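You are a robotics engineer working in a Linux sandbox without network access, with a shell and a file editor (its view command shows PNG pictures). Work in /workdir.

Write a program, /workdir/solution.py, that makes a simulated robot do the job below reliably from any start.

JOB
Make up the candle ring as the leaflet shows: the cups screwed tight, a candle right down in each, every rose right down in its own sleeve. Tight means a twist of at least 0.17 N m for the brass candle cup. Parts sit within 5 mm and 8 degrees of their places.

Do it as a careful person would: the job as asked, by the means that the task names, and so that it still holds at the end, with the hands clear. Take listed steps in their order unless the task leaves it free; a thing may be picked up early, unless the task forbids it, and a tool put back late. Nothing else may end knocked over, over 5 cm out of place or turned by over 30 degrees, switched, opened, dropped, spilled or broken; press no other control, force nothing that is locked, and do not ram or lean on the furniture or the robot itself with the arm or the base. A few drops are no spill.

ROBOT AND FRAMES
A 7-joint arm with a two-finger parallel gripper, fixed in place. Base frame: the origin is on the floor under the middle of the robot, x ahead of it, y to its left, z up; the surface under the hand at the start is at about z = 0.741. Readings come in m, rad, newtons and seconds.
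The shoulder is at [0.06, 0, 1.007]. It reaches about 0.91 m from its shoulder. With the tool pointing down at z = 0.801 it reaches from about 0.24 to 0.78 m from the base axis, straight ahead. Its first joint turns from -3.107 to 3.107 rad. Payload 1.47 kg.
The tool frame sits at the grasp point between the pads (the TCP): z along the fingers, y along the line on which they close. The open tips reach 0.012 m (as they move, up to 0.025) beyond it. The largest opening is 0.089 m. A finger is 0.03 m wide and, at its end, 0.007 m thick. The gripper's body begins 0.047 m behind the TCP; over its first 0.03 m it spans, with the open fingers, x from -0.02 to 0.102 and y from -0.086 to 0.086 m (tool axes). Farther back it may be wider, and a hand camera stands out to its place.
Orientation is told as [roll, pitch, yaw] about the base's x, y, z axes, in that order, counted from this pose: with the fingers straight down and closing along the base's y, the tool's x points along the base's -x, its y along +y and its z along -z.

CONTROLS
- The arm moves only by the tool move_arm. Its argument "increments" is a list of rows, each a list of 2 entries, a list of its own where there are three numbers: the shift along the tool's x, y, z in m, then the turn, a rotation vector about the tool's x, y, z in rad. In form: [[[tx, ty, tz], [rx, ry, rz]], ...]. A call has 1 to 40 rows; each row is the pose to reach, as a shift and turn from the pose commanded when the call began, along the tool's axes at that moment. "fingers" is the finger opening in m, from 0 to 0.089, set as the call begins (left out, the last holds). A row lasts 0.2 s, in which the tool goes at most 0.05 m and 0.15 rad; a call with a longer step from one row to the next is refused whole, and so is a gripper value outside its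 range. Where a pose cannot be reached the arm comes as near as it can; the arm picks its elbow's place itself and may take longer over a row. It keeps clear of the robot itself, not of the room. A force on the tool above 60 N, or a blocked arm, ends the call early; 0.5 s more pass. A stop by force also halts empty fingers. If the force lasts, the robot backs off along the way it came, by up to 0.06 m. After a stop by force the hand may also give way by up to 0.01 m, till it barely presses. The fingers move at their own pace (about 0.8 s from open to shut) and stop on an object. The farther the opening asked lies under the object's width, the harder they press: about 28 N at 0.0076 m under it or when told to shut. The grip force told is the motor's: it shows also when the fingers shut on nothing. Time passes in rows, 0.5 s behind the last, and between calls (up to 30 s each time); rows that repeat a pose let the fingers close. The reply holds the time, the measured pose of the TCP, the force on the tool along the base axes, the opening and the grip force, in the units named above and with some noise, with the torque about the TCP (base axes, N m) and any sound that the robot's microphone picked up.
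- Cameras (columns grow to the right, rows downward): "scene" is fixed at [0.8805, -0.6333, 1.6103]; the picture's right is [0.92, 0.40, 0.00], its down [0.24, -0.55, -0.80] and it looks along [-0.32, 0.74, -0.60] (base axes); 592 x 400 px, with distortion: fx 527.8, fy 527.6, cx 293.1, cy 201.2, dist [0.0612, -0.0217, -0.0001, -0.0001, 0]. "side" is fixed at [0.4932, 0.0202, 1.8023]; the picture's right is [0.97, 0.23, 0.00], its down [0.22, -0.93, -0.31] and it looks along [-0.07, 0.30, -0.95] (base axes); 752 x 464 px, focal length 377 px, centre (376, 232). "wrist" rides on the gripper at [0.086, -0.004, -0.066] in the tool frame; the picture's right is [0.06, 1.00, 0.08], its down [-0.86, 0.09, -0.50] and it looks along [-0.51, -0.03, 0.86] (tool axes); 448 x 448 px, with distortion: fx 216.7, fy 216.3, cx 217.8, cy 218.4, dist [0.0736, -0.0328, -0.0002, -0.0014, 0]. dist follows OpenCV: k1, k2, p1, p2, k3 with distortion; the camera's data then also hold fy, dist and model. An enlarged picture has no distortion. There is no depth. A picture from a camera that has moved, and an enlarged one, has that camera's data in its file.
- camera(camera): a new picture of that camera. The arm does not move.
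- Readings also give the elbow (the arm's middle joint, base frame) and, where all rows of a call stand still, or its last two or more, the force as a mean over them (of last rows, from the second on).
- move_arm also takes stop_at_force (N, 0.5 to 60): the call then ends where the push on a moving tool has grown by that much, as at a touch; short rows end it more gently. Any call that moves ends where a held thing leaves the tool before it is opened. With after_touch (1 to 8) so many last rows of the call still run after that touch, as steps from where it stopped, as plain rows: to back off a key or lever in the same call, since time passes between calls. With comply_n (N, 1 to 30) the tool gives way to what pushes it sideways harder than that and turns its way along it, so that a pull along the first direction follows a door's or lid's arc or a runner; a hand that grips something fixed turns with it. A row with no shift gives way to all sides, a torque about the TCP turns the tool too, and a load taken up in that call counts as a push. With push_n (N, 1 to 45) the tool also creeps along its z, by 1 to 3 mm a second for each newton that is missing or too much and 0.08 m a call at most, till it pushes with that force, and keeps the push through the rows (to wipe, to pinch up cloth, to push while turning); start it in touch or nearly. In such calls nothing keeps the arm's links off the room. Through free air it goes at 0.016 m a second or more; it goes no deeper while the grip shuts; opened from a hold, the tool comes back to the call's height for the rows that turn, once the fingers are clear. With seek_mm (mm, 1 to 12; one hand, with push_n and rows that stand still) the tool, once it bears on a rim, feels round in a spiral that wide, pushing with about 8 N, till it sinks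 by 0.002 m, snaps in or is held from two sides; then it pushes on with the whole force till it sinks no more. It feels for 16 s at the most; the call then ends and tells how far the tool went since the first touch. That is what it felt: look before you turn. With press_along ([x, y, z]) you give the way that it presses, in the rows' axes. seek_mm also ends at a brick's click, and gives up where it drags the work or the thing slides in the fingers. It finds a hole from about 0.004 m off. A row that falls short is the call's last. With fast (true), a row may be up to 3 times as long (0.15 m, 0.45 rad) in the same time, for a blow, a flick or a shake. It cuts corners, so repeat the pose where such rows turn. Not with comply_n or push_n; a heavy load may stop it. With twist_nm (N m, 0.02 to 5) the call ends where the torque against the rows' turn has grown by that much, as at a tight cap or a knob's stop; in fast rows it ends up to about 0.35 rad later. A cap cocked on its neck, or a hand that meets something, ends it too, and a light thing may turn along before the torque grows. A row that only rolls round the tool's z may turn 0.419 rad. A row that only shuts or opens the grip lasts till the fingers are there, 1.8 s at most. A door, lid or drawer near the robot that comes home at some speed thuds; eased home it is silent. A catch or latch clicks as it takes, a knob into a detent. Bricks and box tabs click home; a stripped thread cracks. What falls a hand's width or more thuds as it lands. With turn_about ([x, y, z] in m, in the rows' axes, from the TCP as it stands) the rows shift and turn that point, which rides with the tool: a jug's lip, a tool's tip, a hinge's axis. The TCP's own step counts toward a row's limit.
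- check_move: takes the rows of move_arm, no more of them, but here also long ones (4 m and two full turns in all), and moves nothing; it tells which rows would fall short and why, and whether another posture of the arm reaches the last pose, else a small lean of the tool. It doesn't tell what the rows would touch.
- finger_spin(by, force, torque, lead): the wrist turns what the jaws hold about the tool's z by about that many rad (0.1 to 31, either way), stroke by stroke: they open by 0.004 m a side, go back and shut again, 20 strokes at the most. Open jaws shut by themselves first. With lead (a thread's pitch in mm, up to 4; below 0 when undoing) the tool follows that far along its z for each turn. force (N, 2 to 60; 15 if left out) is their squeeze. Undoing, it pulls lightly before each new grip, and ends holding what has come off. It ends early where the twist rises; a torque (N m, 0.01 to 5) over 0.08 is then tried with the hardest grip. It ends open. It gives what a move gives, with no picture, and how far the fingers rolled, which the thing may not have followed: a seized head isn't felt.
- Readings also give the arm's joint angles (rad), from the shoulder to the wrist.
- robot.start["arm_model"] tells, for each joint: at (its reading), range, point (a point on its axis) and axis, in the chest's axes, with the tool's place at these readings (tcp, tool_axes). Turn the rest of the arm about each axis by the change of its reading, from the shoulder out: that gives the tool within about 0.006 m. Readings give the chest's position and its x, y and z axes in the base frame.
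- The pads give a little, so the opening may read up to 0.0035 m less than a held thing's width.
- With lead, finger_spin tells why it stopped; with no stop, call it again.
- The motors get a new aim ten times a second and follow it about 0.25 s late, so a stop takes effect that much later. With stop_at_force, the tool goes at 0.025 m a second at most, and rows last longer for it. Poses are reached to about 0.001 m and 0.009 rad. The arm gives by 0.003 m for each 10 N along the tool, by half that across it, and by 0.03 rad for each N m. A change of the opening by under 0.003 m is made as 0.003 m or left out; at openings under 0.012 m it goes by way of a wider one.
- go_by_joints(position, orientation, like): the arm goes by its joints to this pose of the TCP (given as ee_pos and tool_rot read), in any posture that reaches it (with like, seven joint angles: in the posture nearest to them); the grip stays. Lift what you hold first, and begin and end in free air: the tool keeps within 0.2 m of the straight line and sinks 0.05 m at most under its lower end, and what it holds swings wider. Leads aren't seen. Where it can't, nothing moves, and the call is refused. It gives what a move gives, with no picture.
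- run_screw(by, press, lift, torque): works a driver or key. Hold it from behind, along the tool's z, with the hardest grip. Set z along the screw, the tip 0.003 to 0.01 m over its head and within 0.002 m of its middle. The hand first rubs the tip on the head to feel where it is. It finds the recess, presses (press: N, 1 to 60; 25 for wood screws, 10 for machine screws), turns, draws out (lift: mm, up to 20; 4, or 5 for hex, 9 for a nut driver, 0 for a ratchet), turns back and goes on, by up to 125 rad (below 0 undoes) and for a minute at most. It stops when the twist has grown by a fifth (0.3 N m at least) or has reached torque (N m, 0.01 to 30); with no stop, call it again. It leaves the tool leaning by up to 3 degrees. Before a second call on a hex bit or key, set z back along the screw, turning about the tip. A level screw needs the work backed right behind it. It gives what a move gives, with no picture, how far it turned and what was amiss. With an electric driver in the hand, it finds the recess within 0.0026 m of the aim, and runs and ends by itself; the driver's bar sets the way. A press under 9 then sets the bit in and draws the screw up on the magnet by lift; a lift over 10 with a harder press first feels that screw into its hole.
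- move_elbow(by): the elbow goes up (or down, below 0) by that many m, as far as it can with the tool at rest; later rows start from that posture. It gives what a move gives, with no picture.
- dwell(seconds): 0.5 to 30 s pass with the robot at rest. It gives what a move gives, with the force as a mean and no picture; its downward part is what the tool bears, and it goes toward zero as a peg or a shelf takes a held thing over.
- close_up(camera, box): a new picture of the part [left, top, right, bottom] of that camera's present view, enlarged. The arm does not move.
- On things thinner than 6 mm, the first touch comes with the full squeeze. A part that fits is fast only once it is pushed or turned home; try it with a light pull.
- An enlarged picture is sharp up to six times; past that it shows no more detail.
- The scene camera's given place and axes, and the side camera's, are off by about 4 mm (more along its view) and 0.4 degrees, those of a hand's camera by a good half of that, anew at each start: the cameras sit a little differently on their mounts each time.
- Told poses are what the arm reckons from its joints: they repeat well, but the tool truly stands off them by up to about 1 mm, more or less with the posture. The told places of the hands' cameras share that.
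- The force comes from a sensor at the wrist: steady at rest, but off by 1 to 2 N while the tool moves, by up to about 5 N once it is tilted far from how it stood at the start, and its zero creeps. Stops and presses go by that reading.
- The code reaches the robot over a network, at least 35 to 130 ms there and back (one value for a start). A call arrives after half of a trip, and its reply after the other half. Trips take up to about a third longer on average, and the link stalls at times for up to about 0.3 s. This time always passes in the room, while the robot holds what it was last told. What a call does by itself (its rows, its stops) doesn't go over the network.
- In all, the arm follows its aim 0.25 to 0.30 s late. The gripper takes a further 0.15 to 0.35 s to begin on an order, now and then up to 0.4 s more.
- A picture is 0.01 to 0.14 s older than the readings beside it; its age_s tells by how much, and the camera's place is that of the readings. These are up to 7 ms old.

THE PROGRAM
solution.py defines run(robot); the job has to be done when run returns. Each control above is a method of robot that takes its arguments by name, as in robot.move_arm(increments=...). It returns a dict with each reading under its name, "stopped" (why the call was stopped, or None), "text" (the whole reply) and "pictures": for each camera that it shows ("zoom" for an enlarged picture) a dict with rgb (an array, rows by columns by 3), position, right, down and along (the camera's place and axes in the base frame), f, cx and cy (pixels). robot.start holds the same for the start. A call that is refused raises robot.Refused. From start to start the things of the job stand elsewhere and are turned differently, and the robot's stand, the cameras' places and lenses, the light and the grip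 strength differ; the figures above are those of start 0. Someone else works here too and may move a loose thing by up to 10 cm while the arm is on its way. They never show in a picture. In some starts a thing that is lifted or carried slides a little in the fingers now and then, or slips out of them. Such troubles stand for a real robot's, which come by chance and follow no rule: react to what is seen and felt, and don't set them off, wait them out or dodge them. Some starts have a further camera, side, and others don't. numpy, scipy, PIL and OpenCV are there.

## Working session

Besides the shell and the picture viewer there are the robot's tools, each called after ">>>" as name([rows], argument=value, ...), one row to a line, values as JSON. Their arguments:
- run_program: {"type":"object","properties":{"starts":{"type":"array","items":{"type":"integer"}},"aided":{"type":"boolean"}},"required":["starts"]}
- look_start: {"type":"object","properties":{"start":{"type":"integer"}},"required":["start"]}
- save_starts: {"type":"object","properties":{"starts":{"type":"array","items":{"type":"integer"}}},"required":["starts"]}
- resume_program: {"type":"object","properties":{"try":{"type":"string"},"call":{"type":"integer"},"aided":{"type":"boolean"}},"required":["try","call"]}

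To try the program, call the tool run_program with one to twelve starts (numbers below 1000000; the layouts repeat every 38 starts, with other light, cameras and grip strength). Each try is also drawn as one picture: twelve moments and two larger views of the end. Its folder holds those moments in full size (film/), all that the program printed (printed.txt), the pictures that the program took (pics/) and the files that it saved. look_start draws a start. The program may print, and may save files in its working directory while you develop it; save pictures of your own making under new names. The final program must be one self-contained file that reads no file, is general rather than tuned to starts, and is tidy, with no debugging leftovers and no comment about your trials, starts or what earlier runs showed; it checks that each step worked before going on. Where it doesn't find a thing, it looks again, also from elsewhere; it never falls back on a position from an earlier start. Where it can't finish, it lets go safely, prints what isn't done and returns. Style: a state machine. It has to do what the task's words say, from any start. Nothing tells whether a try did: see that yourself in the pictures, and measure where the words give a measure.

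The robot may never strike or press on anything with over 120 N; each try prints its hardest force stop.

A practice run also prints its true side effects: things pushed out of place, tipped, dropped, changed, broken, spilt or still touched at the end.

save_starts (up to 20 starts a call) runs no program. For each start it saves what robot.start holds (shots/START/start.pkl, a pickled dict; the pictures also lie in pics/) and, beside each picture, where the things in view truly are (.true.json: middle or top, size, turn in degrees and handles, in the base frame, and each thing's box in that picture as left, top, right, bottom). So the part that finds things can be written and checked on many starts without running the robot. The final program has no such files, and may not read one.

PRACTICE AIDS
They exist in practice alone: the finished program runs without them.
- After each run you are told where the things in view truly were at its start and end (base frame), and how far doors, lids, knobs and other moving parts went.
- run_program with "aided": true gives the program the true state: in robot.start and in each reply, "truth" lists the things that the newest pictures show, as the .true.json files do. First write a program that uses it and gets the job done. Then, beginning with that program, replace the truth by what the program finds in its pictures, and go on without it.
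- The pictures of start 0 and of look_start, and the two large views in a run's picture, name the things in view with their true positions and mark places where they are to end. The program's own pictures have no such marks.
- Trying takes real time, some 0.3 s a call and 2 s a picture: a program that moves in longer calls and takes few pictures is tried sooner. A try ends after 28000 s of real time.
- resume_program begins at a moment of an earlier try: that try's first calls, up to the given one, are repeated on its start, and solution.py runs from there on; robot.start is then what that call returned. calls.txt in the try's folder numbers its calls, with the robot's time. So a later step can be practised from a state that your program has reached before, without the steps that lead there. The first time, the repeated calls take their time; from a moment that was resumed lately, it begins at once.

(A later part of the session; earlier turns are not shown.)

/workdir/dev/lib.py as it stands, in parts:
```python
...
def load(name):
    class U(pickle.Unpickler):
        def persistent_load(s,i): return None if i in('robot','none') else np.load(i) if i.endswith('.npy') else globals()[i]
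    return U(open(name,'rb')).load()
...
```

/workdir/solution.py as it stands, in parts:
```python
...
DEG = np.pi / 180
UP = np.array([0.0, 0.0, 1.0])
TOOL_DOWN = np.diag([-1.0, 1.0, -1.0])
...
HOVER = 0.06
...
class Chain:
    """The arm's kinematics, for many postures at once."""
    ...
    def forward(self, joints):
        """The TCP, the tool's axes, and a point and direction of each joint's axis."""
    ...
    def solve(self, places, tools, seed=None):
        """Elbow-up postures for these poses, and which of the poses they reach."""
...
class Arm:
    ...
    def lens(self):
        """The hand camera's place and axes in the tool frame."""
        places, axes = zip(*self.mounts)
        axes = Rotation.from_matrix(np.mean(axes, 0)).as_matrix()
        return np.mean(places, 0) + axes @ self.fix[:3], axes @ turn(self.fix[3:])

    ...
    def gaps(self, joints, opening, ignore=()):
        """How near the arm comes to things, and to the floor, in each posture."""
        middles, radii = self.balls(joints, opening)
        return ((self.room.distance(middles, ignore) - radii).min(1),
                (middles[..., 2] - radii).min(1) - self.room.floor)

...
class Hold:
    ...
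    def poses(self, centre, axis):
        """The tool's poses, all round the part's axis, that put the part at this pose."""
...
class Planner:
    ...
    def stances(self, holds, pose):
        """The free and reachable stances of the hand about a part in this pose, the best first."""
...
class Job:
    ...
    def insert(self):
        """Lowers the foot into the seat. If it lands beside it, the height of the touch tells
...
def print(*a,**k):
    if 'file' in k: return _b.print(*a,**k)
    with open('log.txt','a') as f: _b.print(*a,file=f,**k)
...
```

```bash
cd /workdir && cat dev/spy.py dev/hook.py dev/lib.py dev/ed.py dev/r.sh; ls dev runs; cat dev/t13.py
```

```text
class Spy:
    """dev only: logs every reply"""
    def __init__(s, robot):
        s._r=robot; s.start=robot.start; s.Refused=robot.Refused; s._n=0; s._seen={}; s._t=open('truth.txt','w'); s._f=open('replies.txt','w')
    def __getattr__(s,name):
        fn=getattr(s._r,name)
        def go(**k):
            try: r=fn(**k)
            except s.Refused as e:
                print('REFUSED',name,e,np.round(k.get('like',0),2),np.round(s.last.get('joint angles',0),2),file=s._f,flush=True); raise
            s._n+=1
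            a={x:(np.round(y,4).tolist() if not isinstance(y,str) else y) for x,y in k.items() if x not in('increments','like','position','orientation','camera')}
            if 'increments' in k: a['rows']=(len(k['increments']),np.round(k['increments'][-1],4).tolist())
            t=' '.join(l.split(': ',1)[1] if l.startswith(('time_s','ee_pos','tool_rot','ft_force','torque','grip_')) else l[:200] for l in r['text'].split('\n') if not l.startswith(('chest','elbow','joints allow','joint angles','mean force'))).replace(', ',',') if name!='close_up' else ''
            print(s._n,name,a,t,file=s._f,flush=True)
            s.last=r
            if name=='close_up':
                for t in (r.get('truth') or []):
                    try:
                        c=np.array(t.get('centre',t.get('top'))); L=s._seen.setdefault(t['name'],[])
                        if not L or norm(np.array(L)-c).min()>0.003: L.append(c); print(s._n,t['name'],c,t.get('size'),t.get('turn',t.get('yaw_deg')),file=s._t,flush=True)
                    except Exception as e: print('ERR',e,str(t)[:300],file=s._t,flush=True)
            return r
        return go

import pickle as _pk, os as _os, builtins as _b, traceback as _tb, time as _time, sys as _sys, glob as _glob
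def print(*a,**k):
    if 'file' in k: return _b.print(*a,**k)
    with open('log.txt','a') as f: _b.print(*a,file=f,**k)
np.set_printoptions(precision=4,suppress=True,linewidth=170,legacy='1.25')
class _P(_pk.Pickler):
    def persistent_id(s,o):
        if isinstance(o,Spy): return 'robot'
        if isinstance(o,type) and globals().get(o.__name__) is o and o.__module__==Job.__module__: return o.__name__
        if isinstance(o,Overview) and not s.full: return 'none'
        if isinstance(o,np.ndarray) and o.size>2e6:
            n=_os.path.abspath('big%d.npy'%int(abs(float(o.sum()))*100))
            if not _os.path.exists(n): np.save(n,o)
            return n
def _dump(o,name,full=False):
    with open(name,'wb') as f: p=_P(f); p.full=full; p.dump(o)
def _load(name,robot=None):
    class U(_pk.Unpickler):
        def persistent_load(s,i): return robot if i=='robot' else None if i=='none' else np.load(i) if i.endswith('.npy') else globals()[i]
    return U(open(name,'rb')).load()
def _watch(cls,name,spy,say=None):
    f=getattr(cls,name)
    def g(self,*a,**k):
        _dump((self,a,k),'w/%04d_%s_%s.pkl'%(spy._n,name,getattr(self,'name','').replace(' ','')),True)
        r=f(self,*a,**k)
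        if say: say(self,r)
        return r
    setattr(cls,name,g)
def run(robot):
    spy=Spy(robot); _os.makedirs('w',exist_ok=True); _os.makedirs('st',exist_ok=True); t0=_time.time()
    for c in (Cup,Rose,Candle):
        _watch(c,'measure',spy,lambda s,r: (r>s.PLAIN or s.name!='cup') and print('   seen',spy._n,s.name,round(r,2),s.centre,s.axis.round(2)))
        _watch(c,'measure_in_hand',spy); _watch(c,"shows_in",spy,lambda s,r: r or print("   NOT SHOWN",spy._n,s.name))
    _watch(Overview,'blocks',spy); _watch(Scout,'follow_ring',spy)
    try:
        if _os.path.exists('/workdir/dev/resume.txt'):
            name=open('/workdir/dev/resume.txt').read().split()[0]; job=_load(name,spy)
            n,st=_os.path.basename(name)[:-4].split('_',1); spy._n=int(n); state=getattr(job,st)
            if not hasattr(job.arm,'camera'): job.arm.camera=_pk.load(open('/workdir/shots/%s/start.pkl'%name.split('start')[-1].split('/')[0],'rb'))['pictures']['wrist']
            for p in job.room.parts+([job.arm.load.part] if job.arm.load else []):
                q=type(p)(p.name,p.ring,p.palette,p.centre); p.cylinders,p.rims,p.cones=q.cylinders,q.rims,q.cones
        else: job=Job(spy); state=job.find_ring
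        while state is not None:
            _dump(job,'st/%04d_%s.pkl'%(spy._n,state.__name__))
            if state.__name__ in('pick','survey','finish','recover','lay_down','review'): print('[%d %s %.0fs]'%(spy._n,state.__name__,_time.time()-t0),job.step,*(['slant %.0f cost %.2f'%(job.stances[0].hold.slant/DEG,job.stances[0].cost)] if state.__name__=='pick' else []))
            state=job.enter(state)
    except Exception: print(_tb.format_exc()); _b.print('CRASH')
import glob, pickle, sys, os, json, time
src=''.join(open(f).read() for f in sorted(glob.glob('/workdir/src/*.py')))
open('/tmp/all_src.py','w').write(src)
exec(compile(src,'/tmp/all_src.py','exec'))
from PIL import Image
np.set_printoptions(precision=4,suppress=True,linewidth=170,legacy='1.25')
def revive(v):
    if isinstance(v,dict) and v.get('isview'):
        o=View.__new__(View); o.__dict__.update(v); return o
    if isinstance(v,list): return [revive(x) for x in v]
    if isinstance(v,dict): return {k:revive(x) for k,x in v.items()}
    return v
def data(s):
    return revive(pickle.load(open(sorted(glob.glob(f'/workdir/runs/*_start{s}/data.pkl'))[-1],'rb')))
def show(tiles,cols,size=None,out='/workdir/v/m.png'):
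    T=[]
    for t in tiles:
        t=np.clip(t,0,255).astype('uint8')
        if t.ndim==2: t=np.dstack([t]*3)
        if size: t=cv2.resize(t,(size,int(size*t.shape[0]/t.shape[1])),interpolation=cv2.INTER_AREA)
        T.append(t)
    h=max(t.shape[0] for t in T); w=max(t.shape[1] for t in T)
    M=np.zeros((h*((len(T)+cols-1)//cols),w*cols,3),'uint8')
    for k,t in enumerate(T): M[k//cols*h:k//cols*h+t.shape[0],k%cols*w:k%cols*w+t.shape[1]]=t
    Image.fromarray(M).save(out)
def truth(s):
    th={}
    for f in glob.glob(f'/workdir/shots/{s}/pics/*.true.json'):
        for t in json.load(open(f))['things']: th[(t['name'],tuple(t['centre']))]=t
    return list(th.values())
def draw(v,body,im=None,col=(255,0,0),cover=None):
    im=v.rgb.copy() if im is None else im
    for p in Sighting(v,body).pixels: cv2.circle(im,np.int32(p*16),16,col,-1,shift=4)
    return im
def setup(s):
    D=data(s); ring=Ring.__new__(Ring); ring.__dict__.update(D['ring']); pal=Palette([1,1,1]); pal.__dict__.update(D['palette'])
    return D,ring,pal
SS=(2,3,4,5,7,8,9,10,12,13)
def load(name):
    class U(pickle.Unpickler):
        def persistent_load(s,i): return None if i in('robot','none') else np.load(i) if i.endswith('.npy') else globals()[i]
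    return U(open(name,'rb')).load()
def pics(run,fix=np.zeros(6)):
    out={}
    for f in sorted(glob.glob(run+'/pics/*zoom.png')):
        j=json.load(open(f[:-4]+'.json')); j['rgb']=np.array(Image.open(f).convert('RGB')); out[int(os.path.basename(f).split('_')[0])]=View(j,fix)
    return out
def crop(v,p,half,px=200,body=None):
    u,w=v.axes[:,0],v.axes[:,1]; d=unit(p-v.eye); u=unit(u-d*(u@d)); w=np.cross(d,u)
    g=lattice(p,half,2*half/px,u,w); im=np.ascontiguousarray(v.sample(g).astype('uint8'))
    if body is not None:
        r=v.ray(Sighting(v,body).pixels); q=v.eye+r*(norm(p-v.eye)/(r@d))[:,None]-p
        for a in np.c_[q@u,q@w]/(2*half/px)+px/2: cv2.circle(im,np.int32(a*16),10,(255,0,0),-1,shift=4)
    return im
def fresh(o,f=None):
    r=getattr(o,'ring',None) or load(sorted(glob.glob(os.path.dirname(f)+'/../st/*pick*'))[0]).room.ring
    p=type(o)(o.name,r,o.palette,o.centre); p.foot,p.axis=o.foot,o.axis; p.gripped=getattr(o,'gripped',False); p.seated=o.seated
    return p
def sub(f,a,b):
    f='/workdir/src/'+[x for x in __import__('os').listdir('/workdir/src') if x.startswith(str(f))][0]
    s=open(f).read(); assert s.count(a)==1,(f,s.count(a),a[:60]); open(f,'w').write(s.replace(a,b))
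def cut(f,a,z,b):
    """replace from a up to (not including) z"""
    f='/workdir/src/'+[x for x in __import__('os').listdir('/workdir/src') if x.startswith(str(f))][0]
    s=open(f).read(); assert s.count(a)==1,(f,s.count(a),a[:60]); i=s.index(a); k=s.index(z,i+1) if z else len(s); open(f,'w').write(s[:i]+b+s[k:])
#!/bin/bash
# r.sh run from to
awk -v a=$2 -v b=$3 '$1>=a && $1<=b && $2!="close_up"' /workdir/runs/$1/replies.txt | sed "s/'press_along': \[[^]]*\], //; s/'//g; s/move_arm //; s/0\.0, /0,/g; s/, /,/g; s/stopped in row \([0-9]*\): the force on the tool changed.*/TOUCH/" | cut -c1-${4:-260}
dev:
base0.py
base1.py
collect.py
e1.py
ed.py
hook.py
lib.py
r.sh
resume.txt
spy.py
stats_.py
t1.py
t10.py
t11.py
t12.py
t13.py
t2.py
t3.py
t4.py
t5.py
t6.py
t7.py
t8.py
w.py

runs:
002_start1
003_start0
004_start0
005_start0
006_start0
007_start0
008_start0
009_start0
010_start0
011_start0
012_start0
012_start1
013_start0
013_start10
013_start11
013_start12
013_start16
013_start17
013_start2
013_start3
013_start4
013_start6
013_start7
013_start9
014_start17
015_start10
015_start12
015_start13
015_start2
015_start3
015_start4
015_start5
015_start7
015_start8
015_start9
016_start0
017_start1
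017_start11
018_start1
018_start11
019_start11
020_start11
from lib import *
j=load('../runs/018_start11/st/0380_survey.pkl'); r=j.ring; j.room.field=None
def desc(s): return 'cost %.2f slant %.0f width %.0f tilt %.0f'%(s.cost,s.hold.slant/DEG,s.hold.width*1000,between(s.tool[:,2],-UP)/DEG)
for C,name,tilts in ((Cup,'cup',(108,180,58)),(Candle,'candle',(90,))):
  for st in j.steps: st.part,st.tight=(j.room.parts[0],True) if st.name!=name or st.angle<4 else (None,False)
  base=[p for p in j.room.parts if p.name!=name or p.seated]
  for tilt in tilts:
    for h in (67,160,250):
        c=C(name,r,j.scout.palette,np.array([.61,-.038,.685])).laid(np.array([.61,-.038,.685]),np.cos(tilt*DEG)*UP+np.sin(tilt*DEG)*heading(h*DEG))
        j.room.parts=base+[c]; j.setbacks=j.all_setbacks=0; t=time.time()
        try: j.choose(); print(name,tilt,h,desc(j.stances[0]),j.parking and (j.parking.centre.round(2),j.parking.axis.round(2)),round(time.time()-t,1))
        except Trouble as e: print(tilt,h,e)
```

```bash
cd /workdir && grep -v -e 'ring \[' -e 'ring motion' runs/020_start11/log.txt | cut -c1-220; ls runs/020_start11/w | tr '\n' ' '; ls runs/020_start11/st | tr '\n' ' '
```

```text
[380 survey 0s] the cup at 300 degrees from the bow
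   seen 429 yellow rose 0.0 [ 0.608  -0.041   0.6879] [0. 0. 1.]
   seen 436 yellow rose 0.0 [0.4    0.325  0.7215] [0. 0. 1.]
choose: no loose cup was found
[436 recover 71s] the cup at 300 degrees from the bow
[436 survey 71s] the cup at 300 degrees from the bow
   seen 484 cup 0.98 [ 0.6102 -0.0382  0.6856] [ 0.37  0.87 -0.32]
[484 pick 136s] the cup at 300 degrees from the bow slant 90 cost 1.43
[492 lay_down 151s] the cup at 300 degrees from the bow
[497 survey 164s] the cup at 300 degrees from the bow
   seen 548 cup 0.93 [ 0.5403 -0.0319  0.6897] [-0.64  0.52  0.56]
[548 pick 226s] the cup at 300 degrees from the bow slant 0 cost 2.97
   dip sunk 7.4 -> 7.4 of 7.2 off [-0.5  0.4]
   turned 20.2 + of 5.1
   twists 15 15 16 18 19 22 22 24 23 23 26 39 34 idle -0.02
[624 pick 384s] the pink rose at 140 degrees from the bow slant 45 cost 3.23
   hover: go_by_joints was refused: it found no way there; nothing moved
   hover: go_by_joints was refused: it found no way there; nothing moved
   hold 1.0 [-2.5  0.   0.9] [-0.69 -0.   -0.72] 0.038
   dip sunk 0.5 -> 0.6 of 25.9 off [0.6 0.1]
   dip sunk 26.8 -> 26.8 of 25.9 off [ 1.6 -1.3]
[663 pick 434s] the pink rose at 220 degrees from the bow slant -105 cost 0.80
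[670 lay_down 445s] the pink rose at 220 degrees from the bow
lay_down: the hand finds no way there
[670 recover 445s] the pink rose at 220 degrees from the bow
[670 lay_down 450s] the pink rose at 220 degrees from the bow
[675 survey 461s] the pink rose at 220 degrees from the bow
   seen 722 pink rose 0.89 [0.3053 0.6863 0.6884] [ 0.94 -0.05  0.34]
[722 pick 525s] the pink rose at 220 degrees from the bow slant 50 cost 3.04
   dip sunk 23.7 -> 26.0 of 25.9 off [-0.  -0.8]
[746 pick 566s] the yellow rose at 100 degrees from the bow slant 35 cost 1.73
   hover: go_by_joints was refused: it found no way there; nothing moved
   hover: go_by_joints was refused: it found no way there; nothing moved
   hold 1.0 [-1.8  1.4  0.7] [-0.63 -0.03 -0.78] 0.0387
   dip sunk 25.8 -> 25.9 of 25.9 off [-0.  -0.3]
   NOT SHOWN 779 yellow rose
let_go: the yellow rose did not stay in its seat
[779 recover 611s] the yellow rose at 100 degrees from the bow
[779 survey 611s] the yellow rose at 100 degrees from the bow
   seen 829 yellow rose 0.46 [0.5474 0.1869 0.7778] [0.34 0.41 0.85]
[829 pick 677s] the yellow rose at 100 degrees from the bow slant 55 cost 3.64
   hover: the arm did not get where it was sent: None
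line_up: the yellow rose met something on its way to the seat
[848 recover 707s] the yellow rose at 100 degrees from the bow
   hover: the arm did not get where it was sent: None
   hover: the arm did not get where it was sent: None
   hover: the arm did not get where it was sent: None
   hover: the arm did not get where it was sent: None
   hover: the arm did not get where it was sent: None
   hover: the arm did not get where it was sent: None
   hover: the arm did not get where it was sent: None
   hover: the arm did not get where it was sent: None
carry: the hand finds no way there
[860 recover 726s] the yellow rose at 100 degrees from the bow
[860 lay_down 727s] the yellow rose at 100 degrees from the bow
   hover: go_by_joints was refused: it found no way there; nothing moved
   hover: go_by_joints was refused: it found no way there; nothing moved
lay_down: the hand finds no way there
[860 recover 729s] the yellow rose at 100 degrees from the bow
[860 lay_down 731s] the yellow rose at 100 degrees from the bow
[867 survey 746s] the yellow rose at 100 degrees from the bow
   seen 916 yellow rose 0.0 [0.547  0.191  0.7753] [0. 0. 1.]
   seen 922 yellow rose 1.0 [0.5443 0.0235 0.6873] [-0.71  0.7   0.  ]
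[922 pick 822s] the yellow rose at 100 degrees from the bow slant 45 cost 3.10
   hover: go_by_joints was refused: it found no way there; nothing moved
   hover: go_by_joints was refused: it found no way there; nothing moved
line_up: the yellow rose met something on its way to the seat
[937 recover 844s] the yellow rose at 100 degrees from the bow
line_up: the ring is no longer where it was
[944 recover 853s] the yellow rose at 100 degrees from the bow
[944 lay_down 859s] the yellow rose at 100 degrees from the bow
[949 survey 872s] the yellow rose at 100 degrees from the bow
   seen 1000 yellow rose 0.39 [0.5579 0.2142 0.7783] [-0.17 -0.83  0.53]
   seen 1006 yellow rose 0.97 [0.5453 0.0234 0.6878] [-0.66  0.68  0.32]
[1006 pick 948s] the yellow rose at 100 degrees from the bow slant 30 cost 2.30
line_up: the yellow rose met something on its way to the seat
[1022 recover 971s] the yellow rose at 100 degrees from the bow
line_up: the yellow rose met something on its way to the seat
[1032 recover 989s] the yellow rose at 100 degrees from the bow
[1034 lay_down 998s] the yellow rose at 100 degrees from the bow
[1040 survey 1013s] the yellow rose at 100 degrees from the bow
   seen 1090 yellow rose 0.46 [0.5636 0.2062 0.7772] [ 0.23 -0.68 -0.69]
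   seen 1098 yellow rose 0.93 [0.5452 0.0234 0.6872] [-0.68  0.66  0.32]
[1098 finish 1091s] the yellow rose at 100 degrees from the bow
Not done: the yellow rose at 100 degrees from the bow; the yellow rose at 260 degrees from the bow; the purple rose at 20 degrees from the bow; the purple rose at 340 degrees from the bow; the candle at 60 degrees from t
0423_blocks_.pkl 0429_measure_cup.pkl 0429_measure_yellowrose.pkl 0436_measure_cup.pkl 0436_measure_yellowrose.pkl 0478_blocks_.pkl 0484_measure_cup.pkl 0487_shows_in_cup.pkl 0540_blocks_.pkl 0548_measure_cup.pkl 0553_shows_in_cup.pkl 0564_measure_in_hand_cup.pkl 0569_follow_ring_.pkl 0571_measure_in_hand_cup.pkl 0577_follow_ring_.pkl 0577_shows_in_cup.pkl 0579_follow_ring_.pkl 0579_shows_in_cup.pkl 0624_follow_ring_.pkl 0627_shows_in_pinkrose.pkl 0635_measure_in_hand_pinkrose.pkl 0637_measure_in_hand_pinkrose.pkl 0642_follow_ring_.pkl 0644_measure_in_hand_pinkrose.pkl 0663_follow_ring_.pkl 0663_shows_in_pinkrose.pkl 0666_shows_in_pinkrose.pkl 0718_blocks_.pkl 0722_measure_pinkrose.pkl 0725_shows_in_pinkrose.pkl 0731_measure_in_hand_pinkrose.pkl 0736_follow_ring_.pkl 0738_measure_in_hand_pinkrose.pkl 0746_follow_ring_.pkl 0746_shows_in_pinkrose.pkl 0748_shows_in_yellowrose.pkl 0758_measure_in_hand_yellowrose.pkl 0760_measure_in_hand_yellowrose.pkl 0765_follow_ring_.pkl 0767_measure_in_hand_yellowrose.pkl 0779_follow_ring_.pkl 0779_shows_in_yellowrose.pkl 0823_blocks_.pkl 0829_measure_cup.pkl 0829_measure_yellowrose.pkl 0834_shows_in_yellowrose.pkl 0842_measure_in_hand_yellowrose.pkl 0847_follow_ring_.pkl 0910_blocks_.pkl 0916_measure_cup.pkl 0916_measure_yellowrose.pkl 0922_measure_cup.pkl 0922_measure_yellowrose.pkl 0925_shows_in_yellowrose.pkl 0931_measure_in_hand_yellowrose.pkl 0936_follow_ring_.pkl 0939_measure_in_hand_yellowrose.pkl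 0944_follow_ring_.pkl 0994_blocks_.pkl 1000_measure_cup.pkl 1000_measure_yellowrose.pkl 1006_measure_cup.pkl 1006_measure_yellowrose.pkl 1011_shows_in_yellowrose.pkl 1016_measure_in_hand_yellowrose.pkl 1021_follow_ring_.pkl 1026_measure_in_hand_yellowrose.pkl 1031_follow_ring_.pkl 1084_blocks_.pkl 1090_measure_cup.pkl 1090_measure_yellowrose.pkl 1098_measure_cup.pkl 1098_measure_yellowrose.pkl 0380_survey.pkl 0436_choose.pkl 0436_recover.pkl 0436_survey.pkl 0484_choose.pkl 0484_pick.pkl 0492_lay_down.pkl 0497_survey.pkl 0548_choose.pkl 0548_pick.pkl 0560_carry.pkl 0563_line_up.pkl 0570_insert.pkl 0574_let_go.pkl 0574_press_home.pkl 0577_choose.pkl 0577_reach_cup.pkl 0584_screw.pkl 0608_tighten.pkl 0624_choose.pkl 0624_pick.pkl 0630_carry.pkl 0634_line_up.pkl 0643_insert.pkl 0660_let_go.pkl 0660_press_home.pkl 0663_choose.pkl 0663_pick.pkl 0670_lay_down.pkl 0670_put_aside.pkl 0670_recover.pkl 0675_survey.pkl 0722_choose.pkl 0722_pick.pkl 0728_carry.pkl 0730_line_up.pkl 0737_insert.pkl 0743_let_go.pkl 0743_press_home.pkl 0746_choose.pkl 0746_pick.pkl 0755_carry.pkl 0757_line_up.pkl 0766_insert.pkl 0776_let_go.pkl 0776_press_home.pkl 0779_recover.pkl 0779_survey.pkl 0829_choose.pkl 0829_pick.pkl 0837_carry.pkl 0841_line_up.pkl 0848_carry.pkl 0848_recover.pkl 0860_lay_down.pkl 0860_put_aside.pkl 0860_recover.pkl 0867_survey.pkl 0922_choose.pkl 0922_pick.pkl 0928_carry.pkl 0930_line_up.pkl 0937_carry.pkl 0937_recover.pkl 0938_line_up.pkl 0944_lay_down.pkl 0944_put_aside.pkl 0944_recover.pkl 0949_survey.pkl 1006_choose.pkl 1006_pick.pkl 1014_carry.pkl 1015_line_up.pkl 1022_recover.pkl 1024_carry.pkl 1025_line_up.pkl 1032_recover.pkl 1034_lay_down.pkl 1034_put_aside.pkl 1040_survey.pkl 1098_choose.pkl 1098_finish.pkl 
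```

```bash
cd /workdir && cat dev/w.py; grep -n REFUSED -B1 -A1 runs/020_start11/replies.txt | cut -c1-260 | head -50; dev/r.sh 020_start11 829 860 200
```

```text
# w.py cols size files... : replay watched calls and draw
from lib import *
T=[]
for f in sys.argv[3:]:
    o,a,k=load(f); name=os.path.basename(f)[5:].rsplit('_',1)[0]
    p=fresh(o,f)
    r=getattr(p,name)(*a,**k); print(f.split('start')[-1][:-4],np.round(float(r),2),p.centre,p.axis.round(2))
    T+=[draw(v,p) for v in (a[0] if isinstance(a[0],list) else [a[0]])]
show(T,int(sys.argv[1]),int(sys.argv[2]))
251-631 go_by_joints {} 1071.9 [0.1677,0.4215,0.8596] [-0.005,0.77,-2.965] [1.4,1.9,0.5] [-0.22,0.2,-0.18] 0.0387 28.4
252:REFUSED go_by_joints it found no way there; nothing moved [ 0.75  0.39 -0.12  2.01 -1.12  0.75 -1.1 ] [ 1.61  0.06  0.01  2.43 -1.09  0.89  2.27]
253-632 go_by_joints {} 1073.0 [0.1681,0.4216,0.8749] [-0.005,0.77,-2.965] [1.6,1.5,0.4] [-0.18,0.22,-0.15] 0.0387 28.0
254:REFUSED go_by_joints it found no way there; nothing moved [ 0.65  0.28 -0.09  2.13 -1.33  0.54 -1.18] [ 1.61  0.02  0.01  2.43 -1.06  0.91  2.22]
255-633 go_by_joints {} 1078.2 [0.5815,0.2567,0.8745] [0.004,-0.78,-0.787] [1.2,0.6,0.4] [-0.03,0.16,-0.14] 0.038 27.6
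--
368-746 close_up {'box': [91, 33, 370, 312]} 
369:REFUSED go_by_joints it found no way there; nothing moved [ 1.89  0.89 -0.11  1.51 -0.57  1.47  2.56] 0
370:REFUSED go_by_joints it found no way there; nothing moved [ 1.91  0.89 -0.11  1.45 -0.61  1.6   2.54] 0
371-747 go_by_joints {} 1262.8 [0.0913,0.4958,0.7579] [-0.002,0.843,2.648] [1.4,1.0,0.4] [-0.1,0.18,-0.2] 0.0588 0.0
--
484-860 go_by_joints {} 1420.6 [0.5399,0.1792,0.8501] [-0.026,-0.977,0.81] [-0.2,1.7,18.3] [-0.09,-0.04,-0.14] 0.0377 27.8
485:REFUSED go_by_joints it found no way there; nothing moved [-0.11  0.36  0.09  2.34  1.49  0.38 -2.22] [0.21 0.15 0.06 2.42 2.22 0.53 0.52]
486:REFUSED go_by_joints it found no way there; nothing moved [-0.11  0.36  0.09  2.34  1.49  0.38 -2.22] [0.21 0.15 0.06 2.42 2.22 0.53 0.52]
487-861 go_by_joints {} 1424.7 [0.5402,0.1801,0.8977] [-0.029,-0.979,0.81] [1.2,3.0,0.0] [-0.27,0.09,-0.19] 0.0377 27.4
--
555-929 go_by_joints {} 1539.1 [0.5393,0.028,0.786] [0.003,0.78,2.37] [1.1,0.5,0.3] [-0.03,0.13,-0.13] 0.0377 27.7
556:REFUSED go_by_joints it found no way there; nothing moved [ 0.64  0.25 -0.07  2.27 -1.32  0.69 -0.94] [ 0.29  0.3  -0.05  2.37 -1.58  0.63  2.44]
557:REFUSED go_by_joints it found no way there; nothing moved [ 0.64  0.25 -0.07  2.27 -1.32  0.69 -0.94] [ 0.29  0.3  -0.05  2.37 -1.58  0.63  2.44]
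558-930 go_by_joints {} 1543.0 [0.5516,0.1818,0.8406] [-0.003,-0.786,2.363] [-0.6,2.2,-0.9] [-0.19,-0.01,0.1] 0.0377 28.1
830 {fingers: 0.0591,rows: (1,[[0,0,0],[0,0,0]])} 1374.6 [0.6681,0.2179,0.8778] [0.002,-0.004,-2.881] [0.1,0.8,-0.1] [-0.14,0.02,-0.02] 0.0588 0.0
831 go_by_joints {} 1376.0 [0.6686,0.2167,0.9524] [0.0,-0.004,-2.881] [0.2,0.7,0.0] [-0.11,0.03,-0.02] 0.0588 0.1
832 go_by_joints {} 1378.8 [0.2188,0.3053,0.9521] [0.319,0.588,-2.278] [1.5,1.6,0.4] [-0.22,0.21,-0.12] 0.0588 0.1
833 go_by_joints {} 1381.0 [0.2191,0.306,0.7621] [0.319,0.588,-2.269] [1.1,1.5,0.4] [-0.2,0.17,-0.11] 0.0588 0.1
835 {stop_at_force: 4.0,rows: (12,[[-0.0332,-0.0154,0.0473],[0.0002,-0.0025,0.0047]])} 1384.1 [0.2192,0.3055,0.7027] [0.309,0.585,-2.283] [1.3,1.6,0.4] [-0.2,0.18,-0.11] 0.0588 0.1
836 {fingers: 0,rows: (1,[[0,0,0],[0,0,0]])} 1386.2 [0.2191,0.3053,0.7029] [0.309,0.585,-2.283] [1.2,1.5,0.4] [-0.2,0.18,-0.12] 0.0377 27.5
837 {stop_at_force: 12,rows: (12,[[0.0331,0.0152,-0.0477],[0,0,0.0]])} 1389.2 [0.2191,0.3056,0.7624] [0.309,0.585,-2.284] [1.2,1.5,0.2] [-0.21,0.16,-0.11] 0.0377 27.8
838 go_by_joints {} 1391.9 [0.2188,0.3056,1.0122] [0.304,0.581,-2.288] [1.3,1.6,0.3] [-0.22,0.18,-0.12] 0.0377 27.5
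839 go_by_joints {} 1395.4 [0.5401,0.1839,1.012] [0.003,-0.967,0.786] [1.2,2.9,0.0] [-0.27,0.11,-0.16] 0.0377 27.5
840 go_by_joints {} 1397.2 [0.5445,0.1861,0.8496] [-0.004,-0.992,0.79] [1.9,4.8,13.9] [0.05,-0.1,-0.15] 0.0377 27.6
841 go_by_joints {} 1398.5 [0.5479,0.1831,0.8487] [-0.01,-0.99,1.058] [2.5,5.1,11.2] [0.03,-0.13,-0.15] 0.0377 27.3
843 {stop_at_force: 6,rows: (2,[[0.0005,0.0035,-0.0044],[0.0001,0.0313,-0.0005]])} 1399.8 [0.5436,0.1828,0.8497] [-0.014,-0.96,1.061] [4.4,6.9,9.8] [0.14,-0.23,-0.12] 0.0377 27.0
844 go_by_joints {} 1400.9 [0.5827,0.1601,0.8598] [-0.005,-0.957,1.051] [0.9,3.0,-0.4] [-0.23,0.06,-0.1] 0.0377 27.7
846 {rows: (4,[[0.0081,0.0452,0.0057],[0,0,0.0]])} 1402.5 [0.5435,0.1825,0.8509] [-0.014,-0.96,1.063] [1.6,2.9,2.3] [-0.25,0.01,-0.12] 0.0377 27.9
848 {stop_at_force: 6,rows: (7,[[0.0307,0.0013,0.0116],[-0.0015,0.0046,0.0021]])} 1404.3 [0.5444,0.1828,0.8508] [-0.012,-0.964,1.067] [1.3,3.1,1.6] [-0.2,0.06,-0.07] 0.0377 27.6 TOUCH
849 go_by_joints {} 1405.4 [0.5434,0.182,0.8676] [-0.009,-0.962,1.063] [1.1,3.0,-0.4] [-0.24,0.08,-0.09] 0.0377 27.4
850 go_by_joints {} 1407.5 [0.5535,0.1759,0.8681] [-0.009,-0.955,2.103] [-0.4,3.0,-1.1] [-0.15,0.02,0.1] 0.0377 26.9
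851 go_by_joints {} 1408.5 [0.5558,0.1776,0.8503] [-0.031,-0.967,2.124] [-1.8,2.6,22.5] [0.17,0.32,0.13] 0.0377 27.4
852 go_by_joints {} 1409.7 [0.559,0.1806,0.8501] [-0.042,-0.969,2.395] [-1.2,3.6,21.2] [0.23,0.34,0.1] 0.0377 27.5
853 go_by_joints {} 1411.1 [0.5539,0.1769,0.8501] [-0.054,-0.974,1.88] [0.3,4.9,21.4] [0.34,0.08,0.06] 0.0377 27.5
854 go_by_joints {} 1412.6 [0.5583,0.182,0.8498] [-0.042,-0.974,2.395] [-1.2,4.4,21.0] [0.24,0.32,0.12] 0.0377 28.0
855 go_by_joints {} 1413.8 [0.5562,0.1796,0.8501] [-0.042,-0.972,2.137] [-0.5,4.5,21.8] [0.28,0.2,0.07] 0.0377 27.5
856 go_by_joints {} 1415.2 [0.5503,0.1764,0.8502] [-0.051,-0.977,1.617] [1.6,5.7,21.6] [0.36,-0.05,0.0] 0.0377 27.7
857 go_by_joints {} 1416.4 [0.5532,0.1771,0.8503] [-0.044,-0.972,1.871] [0.3,4.9,21.3] [0.33,0.08,0.02] 0.0377 27.5
858 go_by_joints {} 1417.4 [0.5532,0.1774,0.8682] [-0.04,-0.972,1.869] [-0.1,3.2,-0.6] [-0.2,0.01,0.06] 0.0377 27.1
859 go_by_joints {} 1419.6 [0.5354,0.178,0.8685] [-0.012,-0.953,0.796] [1.2,2.7,-0.1] [-0.24,0.1,-0.15] 0.0377 27.2
860 go_by_joints {} 1420.6 [0.5399,0.1792,0.8501] [-0.026,-0.977,0.81] [-0.2,1.7,18.3] [-0.09,-0.04,-0.14] 0.0377 27.8
```

```bash
cd /workdir/dev && python w.py 4 300 ../runs/020_start11/w/0779_shows_in_yellowrose.pkl ../runs/020_start11/w/0429_measure_cup.pkl ../runs/020_start11/w/0829_measure_yellowrose.pkl
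```

```text
11/w/0779_shows_in_yellowrose 0.0 [0.5499 0.1941 0.7753] [0. 0. 1.]
11/w/0429_measure_cup 0.57 [ 0.6109 -0.0415  0.6843] [ 0.46  0.75 -0.47]
11/w/0829_measure_yellowrose 0.46 [0.5474 0.1869 0.7778] [0.34 0.41 0.85]
```

View /workdir/v/m.png

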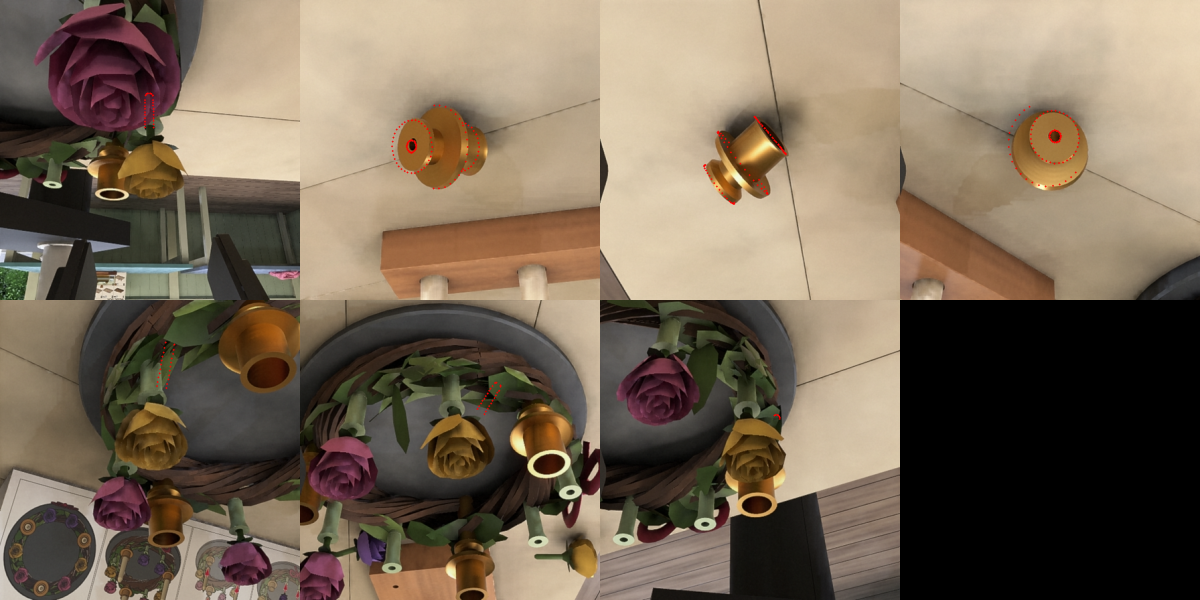

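```bash
cd /workdir/dev && cat > /tmp/a.py <<'E'
import sys; sys.path.insert(0,'/workdir/dev')
from lib import *
j=load('../runs/020_start11/st/0670_recover.pkl'); a=j.arm; h=a.load
print(j.parking.centre,j.parking.axis,h.centre,h.axis,h.width,h.slant/DEG, 'floor',j.room.floor)
j0=load('../runs/020_start11/st/0663_pick.pkl'); h0=j0.stances[0].hold; print(h0.centre,h0.axis,h0.part.centre,h0.part.axis)
for jj,hh in((j,h),(j0,h0)):
    a=jj.arm
    P,T=hh.poses(jj.parking.centre,jj.parking.axis); ok=T[:,2,2]<-0.4
    Q,r=a.chain.solve(P[ok],T[ok]); print(r, a.chain.solve(P[ok]+HOVER*UP,T[ok],Q)[1]); print(np.array(a.gaps(Q,hh.width+0.009,[hh.part]))*1000, a.gaps(Q,hh.width,[hh.part])[1]*1000)
j=load('../runs/020_start11/st/0776_let_go.pkl'); a=j.arm
print(a.place,a.tool,a.place+a.tool@a.lens[0],[ (p.name,p.centre) for p in j.room.parts if p.seated], a.gaps(a.joints,a.opening))
E
python /tmp/a.py
cd /workdir; cat src/10*.py src/20*.py > solution.py; cat >> solution.py <<'E'
def run(robot):
    ch=Chain(robot.start)
    def go(q,tag=''):
        p,t=(v[0] for v in ch.forward(np.array(q))[:2])
        try:
            r=robot.go_by_joints(position=p.tolist(),orientation=Rotation.from_matrix(t@TOOL_DOWN).as_euler('xyz').tolist(),like=list(map(float,q)))
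            print(tag,'ok',p.round(3),np.round(r['joint angles'],2)); return True
        except robot.Refused as e: print(tag,'REFUSED',p.round(3),np.round(q,2)); return False
    up=np.array([0,-.3,0,-.15,0,0,0])
    for A,B in (([1.61,0.06,0.01,2.43,-1.09,0.89,2.27],[0.75,0.39,-0.12,2.01,-1.12,0.75,-1.1]),([0.29,0.3,-0.05,2.37,-1.58,0.63,2.44],[0.64,0.25,-0.07,2.27,-1.32,0.69,-0.94]),([0.21,0.15,0.06,2.42,2.22,0.53,0.52],[-0.11,0.36,0.09,2.34,1.49,0.38,-2.22])):
        A,B=np.array(A)+up,np.array(B)+up
        go(A,'A')
        if not go(B,'B'):
            go((A+B)/2,'mid'); go(B,'B2')
E
```

```text
[0.568  0.067  0.6855] [-0.     -0.9994  0.0349] [0.0022 0.     0.0106] [ 0.9653 -0.0012  0.2611] 0.039123660921559826 -105.0 floor 0.665384021985707
[0.0016 0.     0.0124] [ 0.9659 -0.      0.2588] [0.3054 0.6897 0.6891] [0.8037 0.595  0.0048]
[ True  True False False False False False  True  True] [ True  True False False False False False  True  True]
[[ 27.3545  21.3871  -4.1502 -18.3529 -18.1647 -37.1265 -37.7186  -7.1762  12.3603]
 [  2.9971  -4.7251  -9.3742 -12.7881 -18.2022  -6.0367 -14.8573 -10.8025  -4.7313]] [  1.9662  -4.5566  -8.5179 -10.771  -14.8807  -2.7812 -12.4146  -9.4454  -4.563 ]
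[ True  True False False False False False  True  True] [ True  True False False False False False  True  True]
[[ 28.7868  22.8551  -3.4671 -18.7621 -17.2094 -35.8322 -41.1522  -7.9167  11.8975]
 [  4.9463  -2.8466  -7.7201 -11.423  -17.2616  -4.9827 -20.2798  -9.1079  -2.8466]] [  3.9146  -2.6789  -6.8599  -9.4057 -13.9389  -1.7301 -17.7206  -7.7515  -2.6789]
[0.5557 0.1972 0.7822] [[ 0.5387  0.7031 -0.4642]
 [ 0.5677 -0.7101 -0.4166]
 [-0.6226 -0.0391 -0.7816]] [0.635  0.2817 0.7802] [('cup', array([0.4812, 0.1697, 0.7479])), ('cup', array([0.5756, 0.3233, 0.7479])), ('cup', array([0.3954, 0.3283, 0.7479])), ('pink rose', array([0.586 , 0.2528, 0.7754])), ('pink rose', array([0.5224, 0.3706, 0.7754]))] (array([0.0149]), array([0.0877]))
```

>>> run_program(starts=[11], aided=true)

```text
start 11: the program ran to its end; ended at 29 s after 6 calls; force stops 0; side effects: none; picture: runs/021_start11/film.png
truly, at the start (base frame, m): vine candle ring middle [0.482, 0.27, 0.705], turned -62.0 degrees; cream taper candle middle [0.695, 0.121, 0.74], turned 26.0 degrees; cream taper candle middle [0.723, 0.054, 0.74], turned 128.0 degrees; cream taper candle middle [0.752, -0.013, 0.74], turned -133.0 degrees; pink rose pick middle [0.287, 0.677, 0.685], turned 127.0 degrees; yellow rose pick middle [0.117, 0.481, 0.685], turned -119.0 degrees; purple rose pick middle [0.433, 0.457, 0.685], turned -21.0 degrees; purple rose pick middle [0.397, 0.589, 0.685], turned 45.0 degrees; yellow rose pick middle [0.241, 0.319, 0.685], turned -51.0 degrees; pink rose pick middle [0.195, 0.426, 0.685], turned -80.0 degrees; brass candle cup middle [0.535, 0.07, 0.686], turned 72.0 degrees; brass candle cup middle [0.501, -0.036, 0.686], turned -65.0 degrees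; brass candle cup middle [0.572, -0.045, 0.686], turned 46.0 degrees; candle block middle [0.723, 0.054, 0.682], turned -67.0 degrees; word block middle [0.918, -0.016, 0.733], turned 69.0 degrees
truly, at the end (base frame, m): vine candle ring middle [0.482, 0.27, 0.705], turned -62.0 degrees; cream taper candle middle [0.695, 0.121, 0.74], turned 26.0 degrees; cream taper candle middle [0.723, 0.054, 0.74], turned 128.0 degrees; cream taper candle middle [0.752, -0.013, 0.74], turned -133.0 degrees; pink rose pick middle [0.287, 0.677, 0.685], turned 127.0 degrees; yellow rose pick middle [0.117, 0.481, 0.685], turned -119.0 degrees; purple rose pick middle [0.433, 0.457, 0.685], turned -21.0 degrees; purple rose pick middle [0.397, 0.589, 0.685], turned 45.0 degrees; yellow rose pick middle [0.241, 0.319, 0.685], turned -51.0 degrees; pink rose pick middle [0.195, 0.426, 0.685], turned -80.0 degrees; brass candle cup middle [0.535, 0.07, 0.686], turned 72.0 degrees; brass candle cup middle [0.501, -0.036, 0.686], turned -65.0 degrees; brass candle cup middle [0.572, -0.045, 0.686], turned 46.0 degrees; candle block middle [0.723, 0.054, 0.682], turned -67.0 degrees; word block middle [0.918, -0.016, 0.733], turned 69.0 degrees
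A ok [0.164 0.489 1.062] [ 1.56 -0.24  0.06  2.28 -1.08  0.88  2.27]
B ok [0.622 0.286 1.109] [ 0.73  0.09 -0.1   1.86 -1.12  0.75 -1.1 ]
A ok [0.631 0.053 1.008] [ 0.52  0.   -0.28  2.22 -1.58  0.62  2.44]
B ok [0.594 0.229 1.07 ] [ 0.65 -0.05 -0.08  2.12 -1.32  0.69 -0.94]
A ok [0.6   0.199 1.09 ] [ 0.26 -0.15  0.01  2.27  2.22  0.53  0.52]
B ok [0.645 0.009 0.979] [ 0.05  0.06 -0.08  2.19  1.5   0.39 -2.22]
```

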